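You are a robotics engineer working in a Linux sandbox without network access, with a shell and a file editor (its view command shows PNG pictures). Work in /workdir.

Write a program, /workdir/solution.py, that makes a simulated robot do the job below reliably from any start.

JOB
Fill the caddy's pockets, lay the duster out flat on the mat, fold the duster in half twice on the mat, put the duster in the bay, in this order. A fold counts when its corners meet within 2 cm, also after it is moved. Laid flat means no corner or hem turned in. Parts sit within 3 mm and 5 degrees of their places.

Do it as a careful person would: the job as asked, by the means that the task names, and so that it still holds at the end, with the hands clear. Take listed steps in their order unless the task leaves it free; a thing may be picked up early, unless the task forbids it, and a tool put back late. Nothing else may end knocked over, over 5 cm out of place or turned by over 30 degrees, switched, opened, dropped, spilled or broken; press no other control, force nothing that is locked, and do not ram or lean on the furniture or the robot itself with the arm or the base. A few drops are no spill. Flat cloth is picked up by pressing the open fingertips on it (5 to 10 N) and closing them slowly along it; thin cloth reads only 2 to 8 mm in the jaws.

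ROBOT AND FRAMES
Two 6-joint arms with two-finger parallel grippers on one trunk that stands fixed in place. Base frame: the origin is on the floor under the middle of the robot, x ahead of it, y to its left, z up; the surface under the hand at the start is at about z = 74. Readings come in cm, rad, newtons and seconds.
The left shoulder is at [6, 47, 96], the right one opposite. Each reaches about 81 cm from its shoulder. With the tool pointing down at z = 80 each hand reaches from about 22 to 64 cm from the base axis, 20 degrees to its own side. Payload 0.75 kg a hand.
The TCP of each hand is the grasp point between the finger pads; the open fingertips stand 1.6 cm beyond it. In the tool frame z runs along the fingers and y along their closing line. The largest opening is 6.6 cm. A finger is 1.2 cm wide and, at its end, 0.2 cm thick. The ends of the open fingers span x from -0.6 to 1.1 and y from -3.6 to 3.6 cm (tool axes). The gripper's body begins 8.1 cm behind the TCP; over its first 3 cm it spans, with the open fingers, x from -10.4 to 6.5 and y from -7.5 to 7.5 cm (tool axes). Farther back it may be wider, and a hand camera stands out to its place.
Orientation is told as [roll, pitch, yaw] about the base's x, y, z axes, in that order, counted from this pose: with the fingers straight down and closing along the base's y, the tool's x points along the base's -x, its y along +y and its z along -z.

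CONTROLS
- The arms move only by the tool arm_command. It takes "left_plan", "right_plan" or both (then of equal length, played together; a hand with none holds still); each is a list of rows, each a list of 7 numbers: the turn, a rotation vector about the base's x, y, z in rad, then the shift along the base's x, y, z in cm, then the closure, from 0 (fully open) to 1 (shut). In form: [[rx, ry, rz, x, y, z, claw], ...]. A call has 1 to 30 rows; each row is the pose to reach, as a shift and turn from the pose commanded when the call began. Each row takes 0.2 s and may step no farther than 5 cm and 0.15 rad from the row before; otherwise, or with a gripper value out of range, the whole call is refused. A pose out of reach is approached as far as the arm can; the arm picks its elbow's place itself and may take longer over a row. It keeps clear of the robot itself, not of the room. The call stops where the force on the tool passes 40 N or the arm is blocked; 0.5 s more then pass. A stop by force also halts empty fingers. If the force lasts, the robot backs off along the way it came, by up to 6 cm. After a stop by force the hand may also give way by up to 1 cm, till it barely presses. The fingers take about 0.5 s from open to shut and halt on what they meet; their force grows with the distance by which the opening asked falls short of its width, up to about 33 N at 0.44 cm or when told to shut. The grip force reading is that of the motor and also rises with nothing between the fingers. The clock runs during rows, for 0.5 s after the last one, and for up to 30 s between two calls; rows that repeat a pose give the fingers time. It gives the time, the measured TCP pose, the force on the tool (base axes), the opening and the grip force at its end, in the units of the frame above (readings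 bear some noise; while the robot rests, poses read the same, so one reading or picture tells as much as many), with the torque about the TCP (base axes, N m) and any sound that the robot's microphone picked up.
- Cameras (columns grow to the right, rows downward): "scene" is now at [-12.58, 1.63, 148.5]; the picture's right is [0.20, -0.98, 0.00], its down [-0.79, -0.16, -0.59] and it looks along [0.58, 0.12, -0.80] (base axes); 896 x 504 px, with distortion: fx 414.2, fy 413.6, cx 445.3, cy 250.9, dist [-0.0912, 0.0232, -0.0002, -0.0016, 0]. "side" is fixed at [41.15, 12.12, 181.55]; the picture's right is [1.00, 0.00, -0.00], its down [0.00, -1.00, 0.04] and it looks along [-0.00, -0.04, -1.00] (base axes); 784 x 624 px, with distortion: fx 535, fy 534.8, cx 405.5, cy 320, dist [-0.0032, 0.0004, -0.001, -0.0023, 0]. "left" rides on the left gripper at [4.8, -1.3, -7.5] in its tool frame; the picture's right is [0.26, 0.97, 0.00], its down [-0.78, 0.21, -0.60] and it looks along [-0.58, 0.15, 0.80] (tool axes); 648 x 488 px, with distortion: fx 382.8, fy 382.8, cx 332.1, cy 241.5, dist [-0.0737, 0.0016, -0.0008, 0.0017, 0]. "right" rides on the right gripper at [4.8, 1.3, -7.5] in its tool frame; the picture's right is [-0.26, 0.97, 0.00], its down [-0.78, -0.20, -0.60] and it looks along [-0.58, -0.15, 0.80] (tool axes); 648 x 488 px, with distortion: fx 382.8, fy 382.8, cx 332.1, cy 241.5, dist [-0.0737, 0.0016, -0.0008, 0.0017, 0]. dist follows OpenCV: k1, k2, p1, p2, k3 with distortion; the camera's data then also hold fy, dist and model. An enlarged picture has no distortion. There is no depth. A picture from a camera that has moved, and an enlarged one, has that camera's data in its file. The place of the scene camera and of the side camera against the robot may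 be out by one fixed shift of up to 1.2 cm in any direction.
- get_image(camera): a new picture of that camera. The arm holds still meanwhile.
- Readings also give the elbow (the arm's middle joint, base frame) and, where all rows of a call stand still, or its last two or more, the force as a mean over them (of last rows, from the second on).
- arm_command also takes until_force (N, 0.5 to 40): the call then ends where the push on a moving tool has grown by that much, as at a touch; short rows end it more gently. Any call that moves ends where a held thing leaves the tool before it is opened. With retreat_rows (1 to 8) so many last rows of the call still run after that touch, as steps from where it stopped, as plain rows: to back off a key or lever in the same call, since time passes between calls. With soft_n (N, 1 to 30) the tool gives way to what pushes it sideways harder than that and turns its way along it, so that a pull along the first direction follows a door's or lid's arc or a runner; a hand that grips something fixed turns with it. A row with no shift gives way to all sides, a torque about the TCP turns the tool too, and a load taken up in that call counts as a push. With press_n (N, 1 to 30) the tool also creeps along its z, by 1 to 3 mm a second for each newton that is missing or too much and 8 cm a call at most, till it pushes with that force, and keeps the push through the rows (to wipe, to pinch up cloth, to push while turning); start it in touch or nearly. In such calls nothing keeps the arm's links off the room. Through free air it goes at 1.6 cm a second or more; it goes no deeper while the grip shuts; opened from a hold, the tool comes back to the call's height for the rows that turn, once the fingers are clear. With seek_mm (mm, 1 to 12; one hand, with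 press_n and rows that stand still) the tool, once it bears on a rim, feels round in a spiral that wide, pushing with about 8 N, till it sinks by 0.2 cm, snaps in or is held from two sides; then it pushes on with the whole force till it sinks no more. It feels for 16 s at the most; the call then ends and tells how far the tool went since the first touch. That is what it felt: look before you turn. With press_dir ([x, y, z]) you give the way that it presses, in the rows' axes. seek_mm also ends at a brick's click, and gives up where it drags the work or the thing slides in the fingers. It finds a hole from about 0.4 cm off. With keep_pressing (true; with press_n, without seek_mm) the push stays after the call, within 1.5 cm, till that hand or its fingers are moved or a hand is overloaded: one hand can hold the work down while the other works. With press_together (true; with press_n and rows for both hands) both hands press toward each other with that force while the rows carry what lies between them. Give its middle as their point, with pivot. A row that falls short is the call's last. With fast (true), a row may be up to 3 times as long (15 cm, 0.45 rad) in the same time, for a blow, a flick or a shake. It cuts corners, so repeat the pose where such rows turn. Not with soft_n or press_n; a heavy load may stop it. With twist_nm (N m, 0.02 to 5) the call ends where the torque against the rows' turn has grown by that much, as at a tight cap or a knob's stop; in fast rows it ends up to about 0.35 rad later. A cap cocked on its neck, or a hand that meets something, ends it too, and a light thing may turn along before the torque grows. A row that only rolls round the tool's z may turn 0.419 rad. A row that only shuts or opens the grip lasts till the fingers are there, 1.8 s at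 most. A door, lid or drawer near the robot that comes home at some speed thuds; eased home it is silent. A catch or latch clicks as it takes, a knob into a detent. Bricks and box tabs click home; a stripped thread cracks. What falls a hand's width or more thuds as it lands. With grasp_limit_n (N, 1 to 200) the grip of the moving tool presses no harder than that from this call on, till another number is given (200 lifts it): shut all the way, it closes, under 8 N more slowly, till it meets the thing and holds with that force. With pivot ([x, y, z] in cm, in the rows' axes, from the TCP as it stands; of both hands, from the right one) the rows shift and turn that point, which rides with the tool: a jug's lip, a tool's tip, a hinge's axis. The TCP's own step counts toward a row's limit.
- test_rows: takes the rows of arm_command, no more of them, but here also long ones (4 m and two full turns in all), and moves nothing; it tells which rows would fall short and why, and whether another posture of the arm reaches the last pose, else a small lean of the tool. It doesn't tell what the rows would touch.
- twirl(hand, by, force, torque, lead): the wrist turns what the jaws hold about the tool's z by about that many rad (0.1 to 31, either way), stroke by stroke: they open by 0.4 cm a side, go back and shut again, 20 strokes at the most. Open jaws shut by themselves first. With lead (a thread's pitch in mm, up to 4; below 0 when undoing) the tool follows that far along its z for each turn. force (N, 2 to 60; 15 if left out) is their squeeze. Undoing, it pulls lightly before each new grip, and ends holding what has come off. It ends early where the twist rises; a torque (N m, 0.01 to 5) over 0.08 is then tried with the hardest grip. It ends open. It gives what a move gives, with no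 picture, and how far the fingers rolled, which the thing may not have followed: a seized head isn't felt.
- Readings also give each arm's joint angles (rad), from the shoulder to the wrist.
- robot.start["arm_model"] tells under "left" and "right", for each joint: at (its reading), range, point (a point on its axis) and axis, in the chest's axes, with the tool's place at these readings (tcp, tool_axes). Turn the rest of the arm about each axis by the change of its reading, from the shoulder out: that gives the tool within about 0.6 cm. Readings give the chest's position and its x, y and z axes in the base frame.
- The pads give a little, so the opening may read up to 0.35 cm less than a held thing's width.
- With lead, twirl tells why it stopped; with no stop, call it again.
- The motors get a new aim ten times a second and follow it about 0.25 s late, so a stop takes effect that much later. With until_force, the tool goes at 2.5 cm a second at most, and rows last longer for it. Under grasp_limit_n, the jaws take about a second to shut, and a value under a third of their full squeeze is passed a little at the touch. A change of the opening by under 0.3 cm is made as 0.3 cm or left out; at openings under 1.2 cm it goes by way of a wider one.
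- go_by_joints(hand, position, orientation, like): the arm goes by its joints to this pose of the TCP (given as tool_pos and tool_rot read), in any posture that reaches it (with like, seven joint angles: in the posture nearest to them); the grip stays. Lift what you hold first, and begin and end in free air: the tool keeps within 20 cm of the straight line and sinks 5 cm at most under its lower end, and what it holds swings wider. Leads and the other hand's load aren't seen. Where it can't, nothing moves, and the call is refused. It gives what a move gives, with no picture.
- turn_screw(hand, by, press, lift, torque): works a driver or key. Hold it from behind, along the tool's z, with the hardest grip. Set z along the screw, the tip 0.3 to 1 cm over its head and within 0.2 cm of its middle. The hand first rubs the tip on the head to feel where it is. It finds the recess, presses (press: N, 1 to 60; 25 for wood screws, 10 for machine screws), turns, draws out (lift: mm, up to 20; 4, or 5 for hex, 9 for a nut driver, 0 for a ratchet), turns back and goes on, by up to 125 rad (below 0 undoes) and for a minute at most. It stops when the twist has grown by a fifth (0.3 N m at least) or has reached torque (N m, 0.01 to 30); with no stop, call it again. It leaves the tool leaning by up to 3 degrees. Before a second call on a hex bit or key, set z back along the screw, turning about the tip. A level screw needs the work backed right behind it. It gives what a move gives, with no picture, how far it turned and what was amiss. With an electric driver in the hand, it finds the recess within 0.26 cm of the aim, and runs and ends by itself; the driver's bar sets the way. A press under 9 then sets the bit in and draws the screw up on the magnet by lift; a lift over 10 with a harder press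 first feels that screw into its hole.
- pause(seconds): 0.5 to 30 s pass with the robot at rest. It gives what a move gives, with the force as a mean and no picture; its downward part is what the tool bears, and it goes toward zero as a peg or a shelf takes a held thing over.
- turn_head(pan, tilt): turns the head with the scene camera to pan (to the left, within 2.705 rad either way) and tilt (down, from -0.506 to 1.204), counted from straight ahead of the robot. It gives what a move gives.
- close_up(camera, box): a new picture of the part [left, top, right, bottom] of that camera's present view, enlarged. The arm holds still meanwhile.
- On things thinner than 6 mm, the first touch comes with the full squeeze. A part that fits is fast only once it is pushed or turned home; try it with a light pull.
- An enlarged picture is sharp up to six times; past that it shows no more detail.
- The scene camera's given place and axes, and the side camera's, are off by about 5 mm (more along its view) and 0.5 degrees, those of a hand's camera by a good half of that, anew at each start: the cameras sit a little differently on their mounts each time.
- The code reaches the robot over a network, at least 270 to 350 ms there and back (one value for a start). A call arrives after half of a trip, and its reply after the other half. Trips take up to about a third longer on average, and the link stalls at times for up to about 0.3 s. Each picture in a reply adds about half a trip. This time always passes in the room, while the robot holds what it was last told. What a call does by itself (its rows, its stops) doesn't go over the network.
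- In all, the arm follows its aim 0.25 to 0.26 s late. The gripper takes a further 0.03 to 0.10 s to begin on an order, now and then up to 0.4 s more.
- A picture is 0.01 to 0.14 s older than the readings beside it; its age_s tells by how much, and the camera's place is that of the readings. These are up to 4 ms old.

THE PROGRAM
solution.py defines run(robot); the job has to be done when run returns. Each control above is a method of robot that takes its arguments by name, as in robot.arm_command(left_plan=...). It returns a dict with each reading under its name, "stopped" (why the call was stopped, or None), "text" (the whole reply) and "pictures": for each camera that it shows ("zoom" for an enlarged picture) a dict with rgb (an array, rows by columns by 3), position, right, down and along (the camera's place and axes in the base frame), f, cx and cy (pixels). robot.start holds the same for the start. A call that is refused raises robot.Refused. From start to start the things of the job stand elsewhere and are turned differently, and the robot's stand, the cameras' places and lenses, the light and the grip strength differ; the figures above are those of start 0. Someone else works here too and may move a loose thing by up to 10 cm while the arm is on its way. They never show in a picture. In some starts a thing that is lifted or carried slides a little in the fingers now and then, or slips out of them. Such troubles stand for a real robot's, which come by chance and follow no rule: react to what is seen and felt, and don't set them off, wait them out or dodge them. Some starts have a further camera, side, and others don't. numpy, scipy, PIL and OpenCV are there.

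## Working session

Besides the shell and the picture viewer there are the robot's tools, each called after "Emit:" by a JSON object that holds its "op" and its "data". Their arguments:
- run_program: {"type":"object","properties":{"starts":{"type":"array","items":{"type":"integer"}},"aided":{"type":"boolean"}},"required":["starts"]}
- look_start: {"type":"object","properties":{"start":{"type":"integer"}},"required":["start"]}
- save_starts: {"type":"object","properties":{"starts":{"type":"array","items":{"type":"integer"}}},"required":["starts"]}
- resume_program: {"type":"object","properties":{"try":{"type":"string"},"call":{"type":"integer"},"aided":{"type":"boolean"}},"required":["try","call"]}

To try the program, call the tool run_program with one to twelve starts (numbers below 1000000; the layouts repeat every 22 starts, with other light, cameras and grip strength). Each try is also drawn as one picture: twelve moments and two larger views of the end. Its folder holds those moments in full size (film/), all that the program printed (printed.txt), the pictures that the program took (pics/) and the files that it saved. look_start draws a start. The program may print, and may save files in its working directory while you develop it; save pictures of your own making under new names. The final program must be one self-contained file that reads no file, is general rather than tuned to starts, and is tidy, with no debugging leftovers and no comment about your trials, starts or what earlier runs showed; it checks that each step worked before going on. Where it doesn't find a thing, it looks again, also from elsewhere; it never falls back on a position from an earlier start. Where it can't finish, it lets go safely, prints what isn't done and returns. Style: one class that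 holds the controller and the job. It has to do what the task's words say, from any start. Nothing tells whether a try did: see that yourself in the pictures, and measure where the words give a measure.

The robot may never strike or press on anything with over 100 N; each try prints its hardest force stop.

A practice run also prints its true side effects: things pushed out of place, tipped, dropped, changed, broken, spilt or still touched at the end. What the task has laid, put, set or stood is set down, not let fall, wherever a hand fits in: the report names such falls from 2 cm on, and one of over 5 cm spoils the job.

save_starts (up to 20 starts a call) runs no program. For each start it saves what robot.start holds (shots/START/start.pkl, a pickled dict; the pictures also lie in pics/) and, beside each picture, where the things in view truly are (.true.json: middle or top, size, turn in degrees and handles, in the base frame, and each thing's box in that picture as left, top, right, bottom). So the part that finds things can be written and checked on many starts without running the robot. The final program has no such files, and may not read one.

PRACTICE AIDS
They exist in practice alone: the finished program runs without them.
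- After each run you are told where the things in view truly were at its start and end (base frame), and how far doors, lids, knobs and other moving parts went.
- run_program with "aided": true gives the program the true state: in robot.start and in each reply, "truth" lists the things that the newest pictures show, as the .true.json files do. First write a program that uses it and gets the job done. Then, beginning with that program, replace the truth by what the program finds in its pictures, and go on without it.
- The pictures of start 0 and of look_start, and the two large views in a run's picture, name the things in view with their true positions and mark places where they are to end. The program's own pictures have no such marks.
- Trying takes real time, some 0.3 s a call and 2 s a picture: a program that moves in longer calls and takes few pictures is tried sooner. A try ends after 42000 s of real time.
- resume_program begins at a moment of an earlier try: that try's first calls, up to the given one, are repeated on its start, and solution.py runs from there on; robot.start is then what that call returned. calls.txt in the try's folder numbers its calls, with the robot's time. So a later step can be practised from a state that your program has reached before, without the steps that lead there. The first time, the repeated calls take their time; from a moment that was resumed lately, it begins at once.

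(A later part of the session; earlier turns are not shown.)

```bash
cd /workdir; cat src/f_duster.py | sed -n 1,420p
```

```text
    # ------------------------------------------------------------ handling cloth

    first_force, hem_along = 4, 3.3

    def tip(self, hand):
        place, axes = self.pose(hand)
        return place + tip_offset(axes)

    def is_clear(self, place, axes, gap):
        """Whether the gripper keeps off the table, the robot's deck and the back of the bench."""
        points = body(place, axes, gap)
        x, height = points[:, 0], points[:, 2] - TABLE
        base = min(norm(points[:, :2] - arm.shoulder[:2]).min() for arm in self.arms.values())
        return not (np.any(height[16:] < 0.7) or np.any((x < 18.3) & (height < 9.5)) or base < 11.8
                    or np.any((x > self.mat.centre[0] + 22 + 0.3 * height) & (height < 28)))

    def stance(self, hand, spot, yaw, lean=0.0, gap=4.5, roll=0.0):
        """A pose with the fingertips at the spot, leaning as near to the given angle as can be."""
        blocks = [block for block in self.blocks() if block[2] > FLOOR]
        for tried in sorted(np.arange(-0.5, 0.78, 0.06), key=lambda angle: abs(angle - lean)):
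            pose = tip_pose(spot, tool_axes(yaw, tried, roll))
            if reaches(self.arms[hand], *pose) and self.is_clear(*pose, gap) and clearance(body(*pose, gap), blocks) > 0.8:
                return pose
        return None

    def reaching(self, hand, spot, height, axes, ahead=(1.0, 0.0)):
        """A pose with the fingertips at the spot. As far as need be, they tip ahead or away from the shoulder."""
        spot = at_height(spot, height)
        out = unit((spot - self.arms[hand].shoulder)[:2])
        twist = wrap(heading(out) - heading(-across(axes[:2, 1])))
        for short, (tip, tilt, share) in product(np.arange(0, 30, 1.5), WAYS_TO_REACH):
            tipped = turn(level(-tilt * across(out))) @ turn(level(-tip * across(ahead))) @ about_z(share * twist) @ axes
            pose = tip_pose(spot - level(short * out), tipped)
            if reaches(self.arms[hand], *pose) and self.is_clear(*pose, 0.0):
                return pose
        return self.goal(hand)

    def carry(self, paths, speed=14.0, **options):
        """Lead the fingertips through waypoints (spot, height, axes)."""
        return self.travel({hand: [self.reaching(hand, *point) for point in path] for hand, path in paths.items()},
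                           speed=speed, **options)

    def lay_down(self, paths, speed=14.0):
        """Carry the fingertips down through waypoints, making up on the way for how high they really are."""
        for points in zip(*paths.values()):
            poses = {hand: self.reaching(hand, *point) for hand, point in zip(paths, points)}
            self.travel({hand: [(place + (self.goal(hand)[0] - self.pose(hand)[0]) * UP, axes)]
                         for hand, (place, axes) in poses.items()}, speed=speed)

    def correct(self, poses, deeper=0.0):
        """Add what the tools lack of these poses to their command."""
        paths = {}
        for hand, (place, axes) in poses.items():
            now, goal = self.pose(hand), self.goal(hand)
            paths[hand] = [(goal[0] + place - now[0] - deeper * UP, axes @ now[1].T @ goal[1])]
        self.travel(paths, speed=6, rest=1)

    def come_down(self, poses, gap, clear=8.0):
        """Bring open fingers over these poses, and gently down into them."""
        paths = {}
        for hand, (place, axes) in poses.items():
            start = self.goal(hand)[0]
            paths[hand] = [(np.r_[start[:2], max(start[2], place[2] + clear)],), (place + clear * UP, axes, gap),
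                           (place + 1.5 * UP,)]
        self.travel(paths, rest=1)
        self.correct(poses, -0.6)
        self.correct(poses)

    def gather(self, slides, **options):
        """Shut the fingers slowly along the cloth, while each hand slides as given."""
        paths = {}
        for hand, slide in slides.items():
            place, gap = self.goal(hand)[0], self.gap[hand]
            steps = [gap] * (4 if options else 1) + list(np.arange(gap - 0.65, 1.6, -0.65)) + [1.3, 0.55, 0.0]
            paths[hand] = [(place + slide * (1 - step / gap), None, step) for step in steps]
        self.travel(paths, **options)

    def holds_cloth(self, hand):
        return self.opening(hand) > 0.08

    def take_up(self, hands):
        """Raise a pinch a little, and grip anew where the fingers have jammed short of full force."""
        low = {hand: self.pose(hand)[0] for hand in hands}
        self.travel({hand: [(self.goal(hand)[0] + 2.8 * UP,)] for hand in hands}, speed=8, rest=1)
        for hand in hands:
            self.aim[hand][0][2] = self.reading(hand)[0][2] + 0.7
        for _ in range(3):
            weak = [hand for hand in hands if self.holds_cloth(hand) and self.state[hand + "_grasp_force"] < 12]
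            if not weak:
                break
            self.travel({hand: [(low[hand] + 0.3 * UP,), (), (None, None, 1.3), (None, None, 0.0), self.goal(hand)]
                         for hand in weak}, rest=1)

    def pinch(self, poses, gap=4.5, inward=None):
        """Press the open fingertips on the cloth and pinch it up. True if every hand has it.

        Of two hands, each keeps its inner finger still, so that they don't pull against one another.
        A hand that comes up empty tries again, harder, and a little nearer to the inward point.
        """
        middle, empty = np.mean([place for place, _ in poses.values()], 0), dict(poses)
        for force in (self.first_force, 7, 9):
            self.come_down(empty, gap)
            self.gather({hand: level(axes[:, 1]) * (axes[:, 1] @ unit(level(middle - place))) * (gap / 2 - 0.1)
                         for hand, (place, axes) in empty.items()}, press_n=force, press_dir=[0, 0, -1])
            self.take_up(empty)
            empty = {hand: (place if inward is None else place + level(unit(inward - place[:2])), axes)
                     for hand, (place, axes) in empty.items() if not self.holds_cloth(hand)}
            if not empty:
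                break
        return all(map(self.holds_cloth, poses))

    def straddle(self, hand, pose, gap):
        """Shut the fingers on what stands up between them, without pressing on the cloth below."""
        self.come_down({hand: pose}, gap, 5.0)
        self.gather({hand: 0.0})
        self.take_up([hand])

    def smooth_out(self, sweeps, further=0.0):
        """Set pinches down and open the fingers along the cloth, so that it lies flat again."""
        self.correct({hand: (self.pose(hand)[0] + (TABLE + 0.15 - self.tip(hand)[2]) * UP, self.pose(hand)[1])
                      for hand in sweeps}, 0.3)
        self.travel({hand: [(self.goal(hand)[0] + level(sweep), None, 4.5)] for hand, sweep in sweeps.items()}, rows=4, rest=1)
        if further:
            self.travel({hand: [(self.goal(hand)[0] + [0, further * SIDE[hand], 0],)] for hand in sweeps}, speed=6, rest=1)
        self.park(*sweeps)

    def put_back(self, *hands):
        self.smooth_out({hand: np.zeros(2) for hand in hands})

    def let_go(self, hands, sweep):
        """Open the fingers and draw them out of a crease, tipping it over."""
        paths = {}
        for hand in hands:
            place = self.goal(hand)[0]
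            paths[hand] = [(None, None, 2.0), (place + 1.3 * UP,), (place + np.r_[sweep, 1.8], None, 3.0),
                           (place + np.r_[1.2 * sweep, 7],)]
        self.travel(paths, speed=8)
        self.park(*hands)

    # ------------------------------------------------------------ opening the duster

    def see_duster(self):
        """The duster's outline and shape from an enlarged picture, looking round for it if need be."""
        bench, region = square(self.mat.centre, [25, 62]), square(self.work_centre(False), [25, 30])
        for _ in range(3):
            duster = find_duster(self.scene(at_height(region, 0.0)), bench)
            if duster and duster.whole:
                break
            duster = find_duster(self.scene(), bench)
            if duster:
                region = square(duster.centre, 27)
        return duster

    def work_centre(self, on_mat=True):
        """The place for the open duster that both arms reach best: wholly on the mat, or anywhere near it."""
        room = np.full(2, MAT_HALF - CLOTH / 2 - 1.5) if on_mat else np.array([5.5, 14.0])
        return np.clip([43.5, 0.0], self.mat.centre - room, self.mat.centre + room)

    def pinch_near(self, hand, duster, tip, yaw, lean=0.0, within=1.5, room=0.95):
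        """The best pinch at a tip of the outline, with both fingertips this far on the cloth, and its cost."""
        offsets = np.mgrid[-7:7.1:0.35, -7:7.1:0.35].reshape(2, -1).T
        middles = tip.spot + offsets[depth_in(duster.outline, tip.spot + offsets) > room + 0.3]
        parallax = np.clip(4 * tip.rough - 0.6, 0, 1.5) * unit(tip.spot - duster.view.place[:2])
        options = []
        for change in np.linspace(-within, within, 13):
            ends = square([0, 0], [0.6, 2.1], yaw + change)
            depth = depth_in(duster.outline, middles + np.vstack([ends, ends + parallax])[:, None]).min(0)
            costs = norm(middles - tip.spot) + 6 * np.maximum(room - depth, 0)
            if len(costs):
                options.append((costs.min() + 3 * abs(change) / (1 + within), middles[costs.argmin()], yaw + change))
        for cost, middle, facing in sorted(options, key=lambda option: option[0]):
            pose = self.stance(hand, at_height(middle, 0.3), facing, lean)
            if pose:
                return Bag(pose=pose, cost=cost)
        return None

    def pinch_pair(self, duster, tips, **options):
        """Pinches for both hands at two tips, or None. They close along their line if there is room for it."""
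        line = np.pi / 2 + wrap(heading(tips[LEFT].spot - tips[RIGHT].spot) - np.pi / 2)
        if abs(line - np.pi / 2) > 1.9:
            return None
        for facing, lean in ((False, 0.0), (True, 0.3), (True, 0.7)):
            grips = {hand: self.pinch_near(hand, duster, tips[hand], line - np.pi * ((hand == LEFT) if facing else 0.5),
                                           lean, **options) for hand in SIDE}
            if all(grips.values()):
                left, right = (grip.pose for grip in grips.values())
                if cdist(body(*left, 4.5), body(*right, 4.5)).min() > 3 and (facing or norm(left[0] - right[0]) > 21):
                    return Bag(poses={LEFT: left, RIGHT: right}, facing=facing, costs=[grip.cost for grip in grips.values()])
        return None

    def hem_pinches(self, duster, shape):
        """Pinches on the near hem of a duster that is mostly open, just in from its corners, or None."""
        if duster.area < 0.76 * CLOTH ** 2 or shape.skew > 0.35 or shape.sides[1] < CLOTH - 3:
            return None
        tips = {}
        for hand, corner in ((LEFT, 1), (RIGHT, 2)):
            along = unit(shape.corners[3 - corner] - shape.corners[corner])
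            axes = np.array([along, SIDE[hand] * across(along)])
            near = duster.outline[norm(duster.outline - shape.corners[corner]) < shape.blunt[corner] + 3]
            tips[hand] = Bag(spot=((near @ axes.T).min(0) + [self.hem_along, 1.1]) @ axes, rough=0.0)
        return self.pinch_pair(duster, tips, within=0.4, room=0.3)

    def best_pair(self, duster, tips, whim):
        """The best two-handed pass that the arms can make, or None. With some whim it isn't always the same."""
        pairs = [(pair_merit(duster, a, b) + whim * self.dice.random(), a, b)
                 for a, b in permutations(tips, 2) if norm(a.spot - b.spot) > 14]
        best = None
        for merit, a, b in sorted(pairs, key=lambda pair: -pair[0])[:24]:
            hold = self.pinch_pair(duster, {LEFT: a, RIGHT: b}) if best is None or merit > best.merit else None
            if hold:
                hold.merit = merit - 0.02 * sum(max(cost - 3.5, 0) for cost in hold.costs)
                hold.way = np.sign((duster.centre - a.spot) @ across(a.spot - b.spot))
                if best is None or hold.merit > best.merit:
                    best = hold
        return best

    def best_single(self, duster, tips):
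        """The tip that is most likely a corner, as a hand and its pinch."""
        for tip in sorted(tips, key=lambda tip: -tip.odds - 0.02 * norm(tip.spot - duster.centre)):
            for hand in SIDE:
                grip = self.pinch_near(hand, duster, tip, heading(tip.spot - self.arms[hand].shoulder[:2]))
                if grip:
                    return hand, grip.pose
        return None

    def apart(self, hold, lines):
        """Waypoints for both hands at the ends of level lines (centre, height, and heading if not along y)."""
        paths, lean = {hand: [] for hand in SIDE}, float(np.interp(hold.width, [12, 22], [0.75, 0.3]))
        for (centre, height, *line), hand in product(lines, SIDE):
            line = line[0] if line else np.pi / 2
            axes = tool_axes(line - np.pi * (hand == LEFT), lean) if hold.facing else tool_axes(line - np.pi / 2)
            paths[hand].append((centre + SIDE[hand] * hold.width / 2 * toward(line), height, axes))
        return paths

    def hand_span(self):
        return float(norm(self.tip(LEFT) - self.tip(RIGHT)))

    def hang_between(self, hold, centre, height, **options):
        """Lift what both hands hold, and swing it square to the robot."""
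        left, right = self.tip(LEFT)[:2], self.tip(RIGHT)[:2]
        start, twist = (left + right) / 2, wrap(heading(left - right) - np.pi / 2)
        hold.width = self.hand_span() + 0.8
        self.carry(self.apart(hold, [(start + part ** 2 * (centre - start), part * height, np.pi / 2 + twist * (1 - part ** 2))
                                     for part in np.linspace(0.25, 1, 4)]), **options)

    def pull_taut(self, hold, centre, height):
        """Draw the hands apart till the cloth holds them back."""
        while hold.width < 42 and hold.width - self.hand_span() < 1.7 and all(map(self.holds_cloth, SIDE)):
            hold.width += 2.0
            self.carry(self.apart(hold, [(centre, height)]), rest=1)
        hold.width = self.hand_span() + 0.8

    def spread(self, duster, hold, way, on_mat):
        """Hang the duster between both hands and lay it down, moving this way along x."""
        if not self.pinch(hold.poses, 4.5 if hold.facing else 4.3, duster.centre):
            self.put_back(*SIDE)
            return
        way = np.array([way, 0])
        self.hang_between(hold, self.work_centre(False) - 8 * way, 30.0)
        self.pull_taut(hold, self.work_centre(False) - 8 * way, 30.0)
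        end = self.work_centre(on_mat) + (CLOTH / 2 - (4.8 if hold.facing else 1.2)) * way
        end[1] = max(end[1], self.mat.centre[1] - 25 + hold.width / 2)
        self.laid = [end + [0, side * hold.width / 2] for side in (1, -1)]
        self.carry(self.apart(hold, [(end - 31 * way, 28.0)]), rest=3)
        self.lay_down(self.apart(hold, [(end - 17 * way, 15.0), (end - 4.5 * way, 4.2)]))
        hold.width -= 0.0 if hold.facing else min(2.4, hold.width - 17.5)
        self.lay_down(self.apart(hold, [(end, 1.0)]))
        if hold.facing:
            self.smooth_out({hand: 2.6 * way for hand in SIDE})
        else:
            self.smooth_out({hand: 0.8 * way + [0, 2 * SIDE[hand]] for hand in SIDE}, 1.5)

    def trail(self, duster, hand, pose):
        """Hang the duster from one pinch, so that it untwists, and trail it across the bench."""
        if not self.pinch({hand: pose}, inward=duster.centre):
            self.park(hand)
            return
        start, end = self.work_centre(False) + {LEFT: [[1, -16], [-6, 22]], RIGHT: [[11, 14], [-10, -12]]}[hand]
        axes = tool_axes(heading(start - self.arms[hand].shoulder[:2]))
        self.carry({hand: [(self.tip(hand), 15.0, pose[1]), ((self.tip(hand)[:2] + start) / 2, 36.0, axes),
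                           (start, 36.0, axes)]}, speed=16)
        self.lay_down({hand: [(start + part * (end - start), height, axes)
                              for part, height in ((0.5, 19.0), (0.9, 4.5), (1.0, 1.5))]})
        self.smooth_out({hand: 1.5 * unit(end - start)})
        self.laid = [end, end]

    def bend_back(self, shape, corner):
        """Grip a corner that stands up by its faces and bend it the other way, so that it stays flat."""
        inward, options = bisector(shape, corner), []
        spot = shape.corners[corner] + 1.9 * inward
        for hand, side in product(SIDE, (1, -1)):
            yaw, shoulder = heading(side * across(inward)), self.arms[hand].shoulder[:2]
            pose, twist = self.stance(hand, at_height(spot, 0.45), yaw, gap=5.0), abs(wrap(yaw - heading(spot - shoulder)))
            if pose and twist < 2.2:
                options.append((twist + 3 * abs(pose[1][2, 0]) + 0.05 * norm(spot + 12 * inward - shoulder), hand, pose))
        if not options:
            return False
        _, hand, pose = min(options, key=itemgetter(0))
        self.straddle(hand, pose, 5.0)
        if not self.holds_cloth(hand):
            self.park(hand)
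            return True
        for stroke in (((2, 6), (8, 6), (12, 2), (13, 0.7)), ((9, 5), (3, 4.5), (-0.5, 2), (-0.5, 0.8))):
            points = [(spot + reach * inward, height, pose[1]) for reach, height in stroke]
            self.carry({hand: points[:-1]}, speed=12)
            self.lay_down({hand: points[-1:]}, 6)
        self.let_go([hand], -1.5 * inward)
        return True

    def open_further(self, duster, passes):
        """One pass toward a flat duster, chosen by how it lies and by the passes before it. Its kind.

        A corner or hem that is tucked under stays so until the duster has been turned over.
        """
        shape, kinds = duster.shape, [kind for kind, _ in passes]
        corner = standing_corner(duster, shape)
        if corner is not None and "bend" not in kinds[-1:] and self.bend_back(shape, corner):
            return "bend"
        circling = len(kinds) >= 9 and "rough" not in kinds[-9:]
        hold = None if circling or self.laid is None else self.hem_pinches(duster, shape)
        if hold:
            trailing = cdist(shape.corners, np.linspace(*self.laid, 20)).min(1) > 15
            tucked = np.any(shape.blunt[trailing] > 1.15) and kinds[-1:] != ["turn"]
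            turning = tucked or [kind for kind in kinds if kind != "bend"][-2:] == ["hem", "hem"]
            self.spread(duster, hold, 1 if turning else -1, not turning)
            return "turn" if turning else "hem"
        areas = [area for _, area in passes[-3:]]
        stuck = len(areas) == 3 and duster.area < min(areas[0] + 20, 0.7 * CLOTH ** 2) and "trail" not in kinds[-3:]
        tips = outline_tips(duster, self.laid)
        hold = None if stuck or self.laid is None else self.best_pair(duster, tips, 0.1 * min(kinds[-3:].count("rough"), 2))
        if hold:
            self.spread(duster, hold, hold.way, False)
            return "rough"
        single = self.best_single(duster, tips)
        if single:
            self.trail(duster, *single)
        return "trail"

    def lay_flat(self):
        """Open the duster pass by pass till it lies flat on the mat. The pinches for its first fold, or None."""
        passes = []
        while self.has_time():
            duster = self.see_duster()
            if duster is None:
                return None
            poses = self.first_fold_pinches(duster.shape)
            if poses:
                return poses
            passes.append((self.open_further(duster, passes), duster.area))
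        return None

    def has_time(self):
        return self.state["t"] < TIME_LIMIT

    # ------------------------------------------------------------ folding

    def is_on_mat(self, shape):
        return bool(np.abs((shape.corners - self.mat.centre) @ about_z(self.mat.yaw)[:2, :2]).max() < MAT_HALF + 0.5)

    def first_fold_pinches(self, shape):
        """Pinches at both ends of the flat duster's middle line, or None if it doesn't lie right."""
        if not (has_shape(shape, CLOTH, CLOTH, 1.15) and self.is_on_mat(shape) and abs(shape.yaw) < 0.35):
            return None
        ends = {LEFT: shape.corners[:2].mean(0), RIGHT: shape.corners[2:].mean(0)}
        line = heading(ends[LEFT] - ends[RIGHT])
        poses = {hand: self.stance(hand, at_height(ends[hand] - 2.2 * SIDE[hand] * toward(line), 0.3),
                                   line - np.pi * (hand == LEFT), 0.3) for hand in SIDE}
        return poses if all(poses.values()) else None

    def fold_lengthwise(self, poses):
        """Hang the duster from its middle line and lay it down with the crease toward the robot."""
        if not self.pinch(poses):
            self.put_back(*SIDE)
            return
        hold, end = Bag(facing=True), np.array([max(self.mat.centre[0] - 14, 34.0), self.work_centre()[1]])
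        self.hang_between(hold, end + [19, 0], 15.5, speed=10, rest=3)
        self.lay_down(self.apart(hold, [(end + [back, 0], height)
                                        for back, height in ((14, 11.5), (8, 9.5), (1.5, 4.5), (0, 3.2), (0, 1.0))]), 10)
        self.let_go(SIDE, np.array([-3.5, 0]))
        self.laid = [end + [0, side * hold.width / 2] for side in (1, -1)]

    def lead_packet(self, hand, end, yaw, points, speed=10):
        """Lead the packet by its crease toward an end, through points (distance before it, height, roll)."""
        left = across(toward(yaw))
        self.lay_down({hand: [(end + back * left, height, tool_axes(yaw, 0.0, roll), -SIDE[hand] * left)
                              for back, height, roll in points]}, speed)

    def fold_across(self, strip, roll=0.6):
        """Fold the strip in half toward the caddy.

        A pinch takes only the upper layer, except at the crease. So a ridge is raised there first;
        it runs across both layers, and the fingers then close on it at the strip's middle.
        """
        hand, middle = LEFT if strip.centre[1] > 3 else RIGHT, strip.corners.mean(0)
        crease = strip.corners[1:3].mean(0) + 1.2 * toward(strip.yaw)
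        crease = self.stance(hand, at_height(crease, 0.3), strip.yaw, gap=6.5)
        ridge = self.stance(hand, at_height(middle, 0.45), strip.yaw)
        if not (crease and ridge and self.pinch({hand: crease}, 6.5, middle)):
            self.park(hand)
            return
        self.travel({hand: [(crease[0] + 4 * UP,), (crease[0] + 0.5 * UP,), (None, None, 2.0), (crease[0] + 6 * UP,)]}, speed=7)
        self.straddle(hand, ridge, 4.5)
        if self.opening(hand) < 0.32:
            self.put_back(hand)
            return
        end = np.maximum(self.mat.centre - [9.5, 7], [37, 6 if hand == LEFT else -30])
        self.carry({hand: [(middle, 11.0, ridge[1]), (end + [0, 22], 16.0, tool_axes(0.0), (0, -SIDE[hand]))]}, speed=10, rest=3)
        self.lead_packet(hand, end, 0.0, ((19, 12.5, 0.3 * roll), (7, 8.5, 0.7 * roll), (1.5, 3.4, roll), (0, 1.2, roll)))
        self.let_go([hand], np.array([0, -3.5]))
        self.laid = [end + [side * CLOTH / 4, 0] for side in (1, -1)]

    def see_shape(self):
        duster = self.see_duster()
        return duster and duster.shape

    def fold_twice(self):
        """Lay the duster flat and fold it, beginning anew where a fold goes wrong. The packet's shape, or None."""
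        for poses in iter(self.lay_flat, None):
            self.fold_lengthwise(poses)
```

```bash
cd /workdir; cat src/f_duster.py | sed -n 420,520p; cat src/b_cloth.py
```

```text
            self.fold_lengthwise(poses)
            shape = self.see_shape()
            for _ in range(3):
                if not (shape and is_strip(shape) and self.is_on_mat(shape)):
                    break
                self.fold_across(shape)
                shape = self.see_shape()
                if shape and is_packet(shape) and self.is_on_mat(shape):
                    return shape
        return None

    # ------------------------------------------------------------ stowing

    def bay_centre(self):
        return placed(self.caddy, [BAY_MIDDLE, 0, 0])[:2]

    def scoop(self, hand, packet, floor=0.0, along=0.0):
        """Grip all layers of the packet at its last crease: one finger slides under it as the two close."""
        inward = across(toward(packet.yaw))
        spot = packet.corners[2:].mean(0) + 1.45 * inward + (along - 0.4) * toward(packet.yaw)
        pose = self.stance(hand, at_height(spot, floor + 0.25), packet.yaw, roll=0.11)
        if pose is None:
            return False
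        self.come_down({hand: pose}, 4.5)
        self.correct({hand: pose}, 0.5)
        self.gather({hand: level(2.25 * inward)})
        self.take_up([hand])
        if self.opening(hand) < 0.32:
            self.put_back(hand)
            return False
        return True

    def lay_in_bay(self, packet, height=7.0, roll=0.6, along=0.0):
        """Lead the packet low over the bench, so that its layers keep together, and into the bay."""
        yaw, start = heading(self.caddy[1][:, 0]), self.tip(RIGHT)[:2]
        end = self.bay_centre() - 4.3 * across(toward(yaw)) + (along - 0.4) * toward(yaw)
        self.carry({RIGHT: [(start + [0.2 * (end[0] - start[0]), -3], 4.0, tool_axes(packet.yaw, 0.0, roll / 2), (0, 1)),
                            ([end[0], max(start[1] - 14, end[1] + 25)], height - 1, tool_axes(yaw, 0.0, roll), (0, 1))]}, speed=10)
        self.lead_packet(RIGHT, end, yaw, ((20, height, roll), (height + 1, height, roll), (2.5, 4.6, roll), (0, 1.7, roll)), 9)
        self.let_go([RIGHT], -2.0 * across(toward(yaw)))

    def see_in_bay(self):
        """The duster in the bay as the hand's camera shows it, or None."""
        bay, yaw = self.bay_centre(), heading(self.caddy[1][:, 0])
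        self.move(RIGHT, *self.viewpoint(RIGHT, bay), FULL_GAP, speed=22, rest=3)
        duster = find_duster(self.glance(RIGHT), square(bay + toward(yaw), BAY_HALF + 2, yaw), FLOOR + 0.4)
        self.park(RIGHT)
        return duster

    def is_stowed(self):
        """Whether the folded duster lies within the bay."""
        duster = self.see_in_bay()
        if duster is None:
            return False
        over = np.abs((duster.outline - self.bay_centre()) @ self.caddy[1][:2, :2]) - BAY_HALF
        return over.max() < 0.5 and is_packet(duster.shape)

    def stow(self, shape):
        """Put the packet in the bay, taking it up again while it stays folded. True once it lies there."""
        for _ in range(4):
            if self.locate_caddy() and self.scoop(RIGHT, shape):
                self.lay_in_bay(shape)
                if self.is_stowed():
                    return True
            shape = self.see_shape()
            if not (shape and is_packet(shape)):
                break
        return False

    # ------------------------------------------------------------ the whole job

    def prepare(self):
        """Level the scene camera and calibrate both arms on the mat."""
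        self.park(LEFT, RIGHT)
        if not self.find_table():
            return False
        for hand in (RIGHT, LEFT):
            calibrated = self.calibrate(hand)
            self.park(hand)
            if not calibrated:
                return False
        return True

    def work(self):
        """Do the steps in their order, and tell what is left undone."""
        if not self.prepare():
            return ["all of the job: the mat wasn't seen well enough"]
        undone_steps = [] if self.fill_caddy() else ["filling the caddy's pockets"]
        if self.caddy is None:
            return ["all of the job: the caddy wasn't found"]
        for packet in iter(self.fold_twice, None):
            if self.stow(packet):
                return undone_steps
        return undone_steps + ["laying the duster flat, folding it and putting it in the bay"]


# ---------------------------------------------------------------- the duster

CLOTH = 29.3
TIME_LIMIT = 3000.0
OUTLINE_STEP = 0.25
WAYS_TO_REACH = sorted(product(np.arange(0, 0.8, 0.075), np.arange(0, 1.1, 0.06), (0, 0.1, 0.25)),
                       key=lambda way: np.dot(way, [0.45, 1, 3]))
CORNER_WEIGHTS = [4.0, 0.8, -0.9, -3.0, -2.0, 1.9, -3.2]


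def yellowness(view):
    red, green, blue = np.moveaxis(colours(view).smooth, -1, 0)
    return (np.minimum(red, green) - blue - 1.5 * np.maximum(0.68 * red - green, 0)) / (red + green + blue + 25)


def find_duster(view, region, height=0.2):
    """The largest yellow patch within these corners, as an even, counter-clockwise outline at this height."""
    score = yellowness(view)
    inside = np.zeros(score.shape, np.uint8)
    rim = np.linspace(region, np.roll(region, -1, 0), 12, axis=1).reshape(-1, 2)
    cv2.fillPoly(inside, [project(view, at_height(rim, 1.0)).astype(np.int32)], 1)
    labels, count = ndimage.label((score > 0.095) & (inside > 0))
    if not count:
        return None
    patch = labels == np.bincount(labels[labels > 0]).argmax()
    mask = ndimage.binary_dilation(patch, iterations=4) & (score > 0.45 * np.median(score[patch]))
    pixels = max(cv2.findContours(mask.astype(np.uint8), cv2.RETR_EXTERNAL, cv2.CHAIN_APPROX_NONE)[0], key=len)[:, 0]
    spots = ndimage.gaussian_filter1d(on_level(view, pixels, height)[:, :2], 1.5, axis=0, mode="wrap")
    area = cv2.contourArea(spots.astype(np.float32), True)
    if abs(area) < 60:
        return None
    spots = np.vstack([spots, spots[:1]])[::int(np.sign(area))]
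    run = np.r_[0, np.cumsum(norm(np.diff(spots, axis=0)))]
    outline = np.stack([np.interp(np.arange(0, run[-1], OUTLINE_STEP), run, row) for row in spots.T], -1)
    moments = cv2.moments(outline.astype(np.float32))
    return Bag(outline=outline, area=abs(area), view=view, whole=bool(in_picture(view, pixels).all()),
               shape=fit_shape(outline), centre=np.array([moments["m10"], moments["m01"]]) / moments["m00"])


def depth_in(outline, points):
    """How far plane points lie inside an outline; below zero outside."""
    flat = np.reshape(points, (-1, 2))
    distances = cdist(flat, outline)
    nearest = distances.argmin(1)
    inward = across(np.roll(outline, -2, 0) - np.roll(outline, 2, 0))[nearest]
    return (distances.min(1) * np.sign(np.sum((flat - outline[nearest]) * inward, -1))).reshape(np.shape(points)[:-1])


def bends(outline, reach):
    """How far the outline turns left at each point, between chords of this length."""
    steps = int(round(reach / OUTLINE_STEP))
    before, after = outline - np.roll(outline, steps, 0), np.roll(outline, -steps, 0) - outline
    return np.arctan2(np.sum(across(before) * after, -1), np.sum(before * after, -1))


def bulge(outline, first, last):
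    """How far the outline strays from its chord between two of its points."""
    run = np.roll(outline, -first, 0)[:(last - first) % len(outline) + 1]
    return float(np.abs((run - run[0]) @ across(unit(run[-1] - run[0]))).max())


def cloth_near(duster, spot, radius, step):
    """Pixels of the cloth round a spot, clear of its outline."""
    offsets = np.mgrid[-radius:radius:step, -radius:radius:step].reshape(2, -1).T
    points = spot + offsets[norm(offsets) < radius]
    depth = depth_in(duster.outline, points)
    return project(duster.view, at_height(points[depth >= min(0.35, depth.max())], 0.2))


def lightness(view):
    smooth = colours(view).smooth
    return cv2.GaussianBlur(np.log(smooth[..., 0] + smooth[..., 1] + 10), (0, 0), 0.6)


def outline_tips(duster, laid):
    """The points of the outline, each with the odds that it is one of the duster's own corners.

    A corner is crisp and evenly lit, and lies far from where the duster was last held. The end of
    a fold is blunt, has a grey sheen, or has an inner edge running into it.
    """
    outline, light = duster.outline, lightness(duster.view)
    slope, yellow = np.hypot(*np.gradient(light)), yellowness(duster.view)
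    whole = cloth_near(duster, duster.centre, 20, 0.7)
    plain_slope, plain_yellow = (np.median(sample(image, whole, 0)) for image in (slope, yellow))
    trailing = np.zeros(len(outline)) if laid is None else cdist(outline, np.linspace(*laid, 30)).min(1)
    fine, middle = bends(outline, 0.5), bends(outline, 2.0)
    sharp = bends(outline, 0.75) + middle
    tips = []
    for index in np.nonzero((sharp == ndimage.maximum_filter1d(sharp, 19, mode="wrap")) & (middle > 0.5))[0]:
        close, wide = (cloth_near(duster, outline[index], radius, 0.2) for radius in (2.0, 4.0))
        rough = np.ptp(np.percentile(sample(light, wide, 0), [3, 97]))
        signs = [min(fine[index], 1.3), min(middle[index], 1.6),
                 np.log(np.percentile(sample(slope, close, 0), 97) / plain_slope + 0.01),
                 1 - np.percentile(sample(yellow, close, 0), 5) / plain_yellow, rough,
                 trailing[index] / max(trailing.max(), 1), 1]
        tips.append(Bag(index=int(index), spot=outline[index], rough=rough, signs=signs,
                        odds=float(1 / (1 + np.exp(-np.dot(CORNER_WEIGHTS, signs))))))
    return tips


def pair_merit(duster, a, b):
    """What a pass from two tips is worth: most when they are the ends of one hem."""
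    length = norm(a.spot - b.spot)
    strays = min(bulge(duster.outline, a.index, b.index), bulge(duster.outline, b.index, a.index))
    hem = np.exp(-(strays / 2.0) ** 2) * min(length / 27, 1) ** 2 * (length < CLOTH + 2)
    both, neither = a.odds * b.odds, (1 - a.odds) * (1 - b.odds)
    return (both * (0.85 + 0.15 * hem if length < CLOTH + 2 else 0.55)
            + (1 - both - neither) * (0.3 + 0.4 * hem) + neither * 0.15)


def fit_rectangle(outline):
    """The rectangle that follows most of an outline."""
    centre, size, angle = cv2.minAreaRect(outline.astype(np.float32))
    yaw = wrap(np.radians(angle), np.pi / 2)
    size = size if abs(wrap(np.radians(angle), np.pi)) <= np.pi / 4 else size[::-1]
    a = least_squares(lambda a: (np.abs((outline - a[:2]) @ about_z(a[4])[:2, :2]) - a[2:4]).max(1),
                      np.r_[centre, np.array(size) / 2, yaw], loss="soft_l1", f_scale=0.15).x
    return Bag(centre=a[:2], size=2 * a[2:4], yaw=a[4])


def fit_side(outline, start, end):
    """The line, as a point and a direction, that the outline follows midway between these two points."""
    along = (outline - start) @ unit(end - start) / norm(end - start)
    aside = (outline - start) @ across(unit(end - start))
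    near = (np.abs(along - 0.5) < 0.34) & (np.abs(aside) < 4)
    if near.sum() >= 8:
        line = least_squares(lambda a: a[0] + a[1] * along[near] - aside[near], [0, 0], loss="soft_l1", f_scale=0.15).x
        start, end = np.array([start, end]) + np.cumsum(line)[:, None] * across(unit(end - start))
    return start, unit(end - start)


def fit_shape(outline):
    """The four straight sides of an outline. Corners run far left, near left, near right, far right."""
    shape = fit_rectangle(outline)
    box = square(shape.centre, shape.size / 2, shape.yaw)
    lines = [fit_side(outline, *ends) for ends in zip(box, np.roll(box, -1, 0))]
    shape.corners = np.array([a + u * np.linalg.lstsq(np.stack([u, -v], 1), b - a, rcond=None)[0][0]
                              for (a, u), (b, v) in zip(lines[-1:] + lines[:-1], lines)])
    sides = np.roll(shape.corners, -1, 0) - shape.corners
    shape.sides, shape.blunt = norm(sides), cdist(shape.corners, outline).min(1)
    shape.skew = float(np.abs(np.sum(unit(sides) * unit(np.roll(sides, 1, 0)), 1)).max())
    shape.stray = float(np.abs(np.min([(outline - a) @ across(u) for a, u in lines], 0)).max())
    return shape


def has_shape(shape, depth, width, within):
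    """Whether a shape is a whole rectangle of about this size along x and along y."""
    errors = np.r_[shape.sides - [depth, width, depth, width], shape.blunt, shape.stray, 7 * shape.skew]
    return bool(np.abs(errors).max() < within)


def is_strip(shape):
    return has_shape(shape, CLOTH / 2, CLOTH, 1.8)


def is_packet(shape):
    return has_shape(shape, CLOTH / 2 + 0.5, CLOTH / 2, 2.6)


def bisector(shape, corner):
    """The way from a corner into the shape."""
    return unit(unit(np.roll(shape.corners, -corner, 0)[[1, -1]] - shape.corners[corner]).sum(0))


def standing_corner(duster, shape):
    """Which corner of an otherwise open duster stands up, as its shaded face shows, or None."""
    if np.abs(shape.sides - CLOTH).max() > 1.6 or np.sort(shape.blunt)[1] > 1.15:
        return None
    light = lightness(duster.view)
    plain = np.median(sample(light, cloth_near(duster, duster.centre, 20, 0.7), 0))
    for corner in np.argsort(-shape.blunt):
        near = cloth_near(duster, shape.corners[corner] + (shape.blunt[corner] + 0.8) * bisector(shape, corner), 2.6, 0.15)
        if 1.15 <= shape.blunt[corner] < 3.2 and np.percentile(sample(light, near, 0), 2) < plain - 0.08:
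            return int(corner)
    return None
```

```bash
cd /workdir; cat src/d_ctrl.py; cat dev/z1.py
```

```text
# ---------------------------------------------------------------- the job

class CaddyJob:
    """The controller of the two arms and the cameras, and the job that they do."""

    def __init__(self, robot):
        self.robot = robot
        self.state = robot.start
        chest = np.array(self.state["chest position"], float)
        self.arms = {hand: arm_shape(self.state["arm_model"][hand], chest, SIDE[hand]) for hand in SIDE}
        self.aim = {hand: self.reading(hand) for hand in SIDE}
        self.gap = {hand: self.state[hand + "_opening"] for hand in SIDE}
        self.frame = {name: view_of(picture) for name, picture in self.state["pictures"].items()}
        self.scene_fix = (np.eye(3), np.zeros(3))
        self.shots = {hand: [] for hand in SIDE}
        self.mat = None
        self.caddy = None
        self.found = {}
        self.doubted = set()
        self.handled = Counter()
        self.laid = None
        self.dice = np.random.default_rng(0)

    # ------------------------------------------------------------ moving

    def call(self, control, **arguments):
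        reply = getattr(self.robot, control)(**arguments)
        if "left_tool_pos" in reply:
            self.state = reply
        return reply

    def note(self, text):
        print(text)

    def reading(self, hand):
        return (np.array(self.state[hand + "_tool_pos"], float),
                Rotation.from_euler("xyz", self.state[hand + "_tool_rot"]).as_matrix() @ DOWNWARD)

    def pose(self, hand):
        """Where the tool really is."""
        return true_pose(self.arms[hand], *self.reading(hand))

    def goal(self, hand):
        """Where the tool is told to be; it trails this by friction and load."""
        return true_pose(self.arms[hand], *self.aim[hand])

    def opening(self, hand):
        return self.state[hand + "_opening"]

    def travel(self, paths, speed=18.0, rows=1, rest=0, **options):
        """Lead hands through waypoints (place, axes, gap); None keeps a value. True unless stopped."""
        route = [{hand: (*self.goal(hand), self.gap[hand]) for hand in paths}]
        for points in zip(*paths.values()):
            ends = {hand: [old if new is None else new for old, new in zip(route[-1][hand], (*point, None, None, None))]
                    for hand, point in zip(paths, points)}
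            route += rows_between(self.arms, route[-1], ends, speed * ROW_TIME, 0.13, rows)
        plan, last = [], {hand: (*self.aim[hand], self.gap[hand]) for hand in paths}
        for row in route[1:]:
            ends = {hand: (*motor_pose(self.arms[hand], place, axes), gap) for hand, (place, axes, gap) in row.items()}
            plan += rows_between(self.arms, last, ends, 4.9, 0.146, 1)
            last = ends
        plan += plan[-1:] * rest
        return all(self.play(plan[first:first + 30], options) for first in range(0, len(plan), 30))

    def play(self, rows, options):
        plans = {hand + "_plan": [] for hand in rows[0]}
        for row in rows:
            for hand, (place, axes, gap) in row.items():
                change = np.r_[turn_of(axes @ self.aim[hand][1].T), place - self.aim[hand][0]]
                plans[hand + "_plan"].append([*change.tolist(), float(np.clip(1 - gap / FULL_GAP, 0, 1))])
        reply = self.call("arm_command", **plans, **options)
        stopped = reply["stopped"] or "out of reach" in reply["text"]
        if stopped:
            self.call("pause", seconds=0.5)
        for hand, (place, axes, gap) in rows[-1].items():
            self.aim[hand] = self.reading(hand) if stopped else (place, axes)
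            self.gap[hand] = gap
        return not stopped

    def move(self, hand, place=None, axes=None, gap=None, **options):
        return self.travel({hand: [(place, axes, gap)]}, **options)

    def shift(self, hand, offset, **options):
        return self.move(hand, self.goal(hand)[0] + offset, **options)

    def making_up(self, hand, pose):
        """The command for a pose, with what the tool now lacks of its command added."""
        now, goal = self.pose(hand), self.goal(hand)
        return goal[0] + pose[0] - now[0], pose[1] @ now[1].T @ goal[1]

    def steer(self, hand, pose, **options):
        return self.move(hand, *self.making_up(hand, pose), rest=1, **options)

    def park(self, *hands):
        """Take hands up and out of the scene camera's view of the table."""
        paths = {}
        for hand in hands:
            place, axes = self.goal(hand)
            home = self.arms[hand].shoulder + [24.0, 6.0 * SIDE[hand], 6.0]
            above = np.r_[place[:2], max(place[2], TABLE + 15)]
            paths[hand] = [(above, axes), (), (home, tool_axes(0.0), FULL_GAP)]
        self.travel(paths, speed=22, rest=1)
        for hand in hands:
            if norm(self.reading(hand)[0] - self.aim[hand][0]) > 1.2:
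                self.call("pause", seconds=0.5)
                self.aim[hand] = self.reading(hand)

    # ------------------------------------------------------------ looking

    def grab(self, camera, box=None):
        if box is None:
            self.frame[camera] = view_of(self.call("get_image", camera=camera)["pictures"][camera])
            return self.frame[camera]
        return view_of(self.call("close_up", camera=camera, box=box)["pictures"]["zoom"])

    def levelled(self, view):
        rotation, shift = self.scene_fix
        return posed(view, view.place + shift, rotation @ view.axes)

    def scene(self, points=None):
        """A picture of the scene camera: all of its view, or enlarged round these points."""
        if points is None:
            return self.levelled(self.grab("scene"))
        whole = self.levelled(self.frame["scene"])
        pixels = project(whole, points).reshape(-1, 2)
        size = np.array(whole.rgb.shape[1::-1])
        low = np.clip(pixels.min(0), 0, size - 40)
        high = np.clip(pixels.max(0), low + 39, size)
        return self.levelled(self.grab("scene", [int(value) for value in np.r_[low, high]]))

    def shoot(self, hand):
        return Bag(view=self.grab(hand), reading=self.reading(hand))

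    def glance(self, hand):
        return hand_view(self.arms[hand], self.shoot(hand))

    # ------------------------------------------------------------ calibrating

    def find_table(self):
        """Face the mat and level the scene camera on it."""
        for pan, tilt in ((-0.1, 0.9), (0.4, 0.8), (-0.6, 0.8), (0.0, 0.6)):
            self.call("turn_head", pan=pan, tilt=tilt)
            self.call("pause", seconds=0.5)
            self.mat = find_mat(self.scene())
            if self.mat is None:
                continue
            view = self.scene(at_height(square(self.mat.centre, 22), 0.0))
            found = align_to_mat(view, self.mat, at_height(self.mat.centre, 0.0), True)
            if found:
                self.scene_fix = (found[0].axes @ view.axes.T, found[0].place - view.place)
                return True
        return False

    def mat_viewpoints(self, hand, count):
        """Poses, as unlike one another as can be, from which the hand's camera sees the mat."""
        arm, rng, poses = self.arms[hand], np.random.default_rng(0), []
        for _ in range(4000):
            place = at_height(self.mat.centre + rng.uniform([-22, -40], [12, 40]), rng.uniform(17, 27))
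            axes = tool_axes(heading(place - arm.shoulder) + rng.uniform(-1.3, 1.3), rng.uniform(-0.3, 0.7))
            sight = axes @ [-0.45, 0, 0.89]
            spot = place[:2] - sight[:2] * (place[2] - TABLE + 3) / sight[2]
            if (np.abs(spot - self.mat.centre).max() < 14 and place[0] > 27 and place[1] * SIDE[hand] > -14
                    and reaches(arm, place, axes, 1.5)):
                poses.append((place, axes))
        angles = np.array([inverse(arm, *pose) for pose in poses]) * [2, 1, 1, 1, 1, 0.6]
        chosen = [int(norm(angles - np.median(angles, 0)).argmin())]
        while len(chosen) < count:
            chosen.append(int(norm(angles[:, None] - angles[chosen]).min(1).argmax()))
        order = chosen[:1]
        while len(order) < count:
            order.append(min(set(chosen) - set(order), key=lambda k: norm(angles[k] - angles[order[-1]])))
        return [poses[k] for k in order]

    def refit_arm(self, hand):
        """Find the joint offsets, base shift and camera mount that explain all pictures of the mat."""
        arm, shots = self.arms[hand], self.shots[hand]
        doubt = np.repeat([0.04, 0.04, 0.9, 0.3, 0.006], 3)

        def residuals(errors):
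            parts = [errors / doubt]
            for shot in shots:
                view = hand_view(arm, shot, errors)
                parts += [turn_of(view.axes @ shot.true.axes.T) / 0.0015, (view.place - shot.true.place) / 0.06]
            return np.concatenate(parts)

        fit = least_squares(residuals, arm.errors, loss="soft_l1", f_scale=2.0, x_scale=doubt)
        arm.errors = fit.x
        return float(np.median(np.abs(fit.fun[15:])))

    def calibrate(self, hand):
        arm = self.arms[hand]
        for place, axes in self.mat_viewpoints(hand, 8):
            self.move(hand, place, axes, FULL_GAP, speed=22, rest=3)
            shot = self.shoot(hand)
            found = align_to_mat(hand_view(arm, shot), self.mat, self.pose(hand)[0], len(self.shots[hand]) < 3)
            if found:
                shot.true = found[0]
                self.shots[hand].append(shot)
                spread = self.refit_arm(hand)
        return len(self.shots[hand]) >= 5 and spread < 1.5
from pa import *
import traceback
class Z(P3):
    limit=6900; plan={}; far=None
    def has_time(s): return time.time()-s.t0<s.limit
    def nxt(s,name):
        v=getattr(s,name); s.handled[name]+=1; return v[(s.handled[name]-1)%len(v)]
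    def corners(s): return s.to_table(s.truth['duster']['own_corners'])
    def spread_of(s): C=s.corners(); return norm(C[:,None]-C[None]).max()
    def err1(s,tag):
        C=s.corners(); E=[C[b]-C[a] for a,b in zip(s.far,s.near)]; s.note('ERR',tag,*E,'top %.1f'%(s.truth['duster']['top_z']-74)); return max(map(norm,E))
    def err4(s,tag):
        C=s.corners(); o=C[s.far[0]]; s.log[-1]['err']=(tag,s.far,s.near); s.dump()
        s.note('ERR',tag,'max %.1f'%s.spread_of(),'top %.1f'%(s.truth['duster']['top_z']-74),'| inL',C[s.near[0]]-o,'| inR',C[s.near[1]]-o,'| outR',C[s.far[1]]-o)
    def pinch(s,poses,*a,**k):
        ok=super().pinch(poses,*a,**k)
        if not ok: s.note('MISSED')
        return ok
    def open_further(s,d,passes):
        s.first_force,s.hem_along=s.pin; k=super().open_further(d,passes); s.first_force=4; s.note('PASS',k); return k
    def spread(s,d,hold,way,on_mat): s.note('SPREAD',way,on_mat,'F' if hold.facing else 'A'); super().spread(d,hold,way,on_mat)
    def trail(s,d,h,p): s.note('TRAIL',h); super().trail(d,h,p)
    def fold_lengthwise(s,poses):
        s.note('FOLD1'); C=s.corners(); o=np.argsort(-C[:,0]); s.far=sorted(o[:2],key=lambda k:-C[k,1]); s.near=sorted(o[2:],key=lambda k:-C[k,1])
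        super().fold_lengthwise(poses)
    def lead_packet(s,h,*a,**k):
        super().lead_packet(h,*a,**k); s.note('  laid',h,s.tip(h),s.pose(h)[1][:,2],s.opening(h))
    def scoop(s,h,*a,**k):
        ok=super().scoop(h,*a,**k); s.note('SCOOP',h,ok); return ok
    def packet_look(s,tag,c=None,floor=0.):
        if c is None: d=s.see_duster(); c=d.shape.centre
        h=L if c[1]>8 else R_
        s.tag='pk'; v=s.scene(box(c,13,1.)); d=find_duster(v,square(c,13),floor+.4); s.err4(tag)
        if s.spread_of()<6:
            s.move(h,*s.viewpoint(h,c),FULL_GAP,speed=22,rest=3); s.tag='pkh'; d=find_duster(s.glance(h),square(c,13),floor+.4); s.log[-1]['err']=(tag,s.far,s.near); s.park(h)
            if d: s.note('  hand',d.shape.sides,d.shape.blunt,'%.2f %.2f'%(d.shape.stray,d.shape.skew),is_packet(d.shape),d.shape.centre-c)
        s.tag=None
        return d.shape if d and s.spread_of()<5 and d.shape.sides.max()<20 else None
    def tidy(s,p):
        along,lift,roll=s.nxt('td'); y=p.corners[2:,1].mean(); h=L if y>3 else R_; s.note('TIDY',along,lift,roll,h)
        if not s.scoop(h,p,0.,along): return
        start=s.tip(h)[:2]; run=9 if lift>5 else 7; end=np.array([start[0],max(start[1]-run,s.mat.centre[1]-17)]); back=start[1]-end[1]
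        s.lead_packet(h,end,0.,((max(back-1.5,lift-1),lift,.5*roll),(2.,3.6,roll),(0,1.2,roll)),9); s.let_go([h],np.array([0,-2.]))
        s.laid=[end+[side*CLOTH/4,0] for side in(1,-1)]
    def back_to_mat(s,p):
        along,roll=s.nxt('bk'); h=R_; s.note('BACK',along,roll)
        if not s.scoop(h,p,FLOOR,along): return False
        end=np.array([max(s.mat.centre[0]-9.5,37)+along,min(s.mat.centre[1]-7,1)]); a=s.tip(h)[:2]
        s.carry({h:[(a+[0,3],9,tool_axes(p.yaw)),(a+[0,7],19,tool_axes(0.)),(end+[0,12],18,tool_axes(0.),(0,1)),(end+[0,19],15.5,tool_axes(0.),(0,1))]},speed=12,rest=3)
        s.lead_packet(h,end,0.,((17,12.5,.3*roll),(7,8.5,.7*roll),(1.5,3.4,roll),(0,1.2,roll))); s.let_go([h],np.array([0,-2.])); return True
    def packet_loop(s):
        p=s.packet_look('fold2')
        for k in range(3):
            if not(p and s.has_time()): return
            s.tidy(p); p=s.packet_look('tidy')
            if not(p and s.has_time()): return
            along,height,roll=s.nxt('st'); s.note('STOW',along,height,roll); s.locate_caddy()
            if not s.scoop(R_,p,0.,along): return
            s.lay_in_bay(p,height,roll,along); p=s.packet_look('bay',s.bay_centre(),FLOOR)
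            if p: s.note('  over',(np.abs((p.corners-s.bay_centre())@s.caddy[1][:2,:2])-BAY_HALF).max(0))
            if not(p and s.has_time()) or k==2 or not s.back_to_mat(p): return
            p=s.packet_look('back')
    def round_(s):
        poses=s.lay_flat()
        if not poses: return
        s.fold_lengthwise(poses); sh=s.see_shape(); e=s.err1('fold1'); s.log[-1]['err']=('fold1',s.far,s.near); s.note('  strip',is_strip(sh),s.is_on_mat(sh))
        for _ in range(3):
            if e>3.2 or not has_shape(sh,CLOTH/2,CLOTH,2.6): return
            roll=s.nxt('f2'); s.note('FOLD2',roll); s.fold_across(sh,roll); sh=s.see_shape()
            if sh.sides.max()<22: return s.packet_loop()
            e=s.err1('still strip')
    def cycle(s):
        bad=0
        while s.has_time() and bad<4:
            try: s.round_()
            except Exception:
                bad+=1; traceback.print_exc(file=s.out); s.out.flush(); s.travel({h:[(None,None,4.)] for h in SIDE}); s.park(*SIDE)
        s.see_duster()
STARTS=[0,1,3,5,6,7,8,9,10,13,14,16]
def rot(v,i): i%=len(v); return v[i:]+v[:i]
def config(j,n):
    i=STARTS.index(n) if n in STARTS else n
    j.pin=[(4,3.3),(7,3.3),(4,2.75),(7,2.75)][i%4]; j.f2=rot([.6,.9],i)
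    j.td=rot([(3.5,4,.6),(0,9,.6),(3.5,9,.6),(0,4,.6),(3.5,9,.9)],i); j.st=rot([(0,7,.6),(3.5,7,.6),(3.5,10,.6),(3.5,7,0.),(0,7,0.),(3.5,5.5,.4)],i//2+i)
    j.bk=rot([(0,.6),(3.5,.6),(3.5,.9)],i)
def main(j):
    config(j,start_no()); setup(j); j.note('PARTS',j.fill_caddy()); j.cycle()
```

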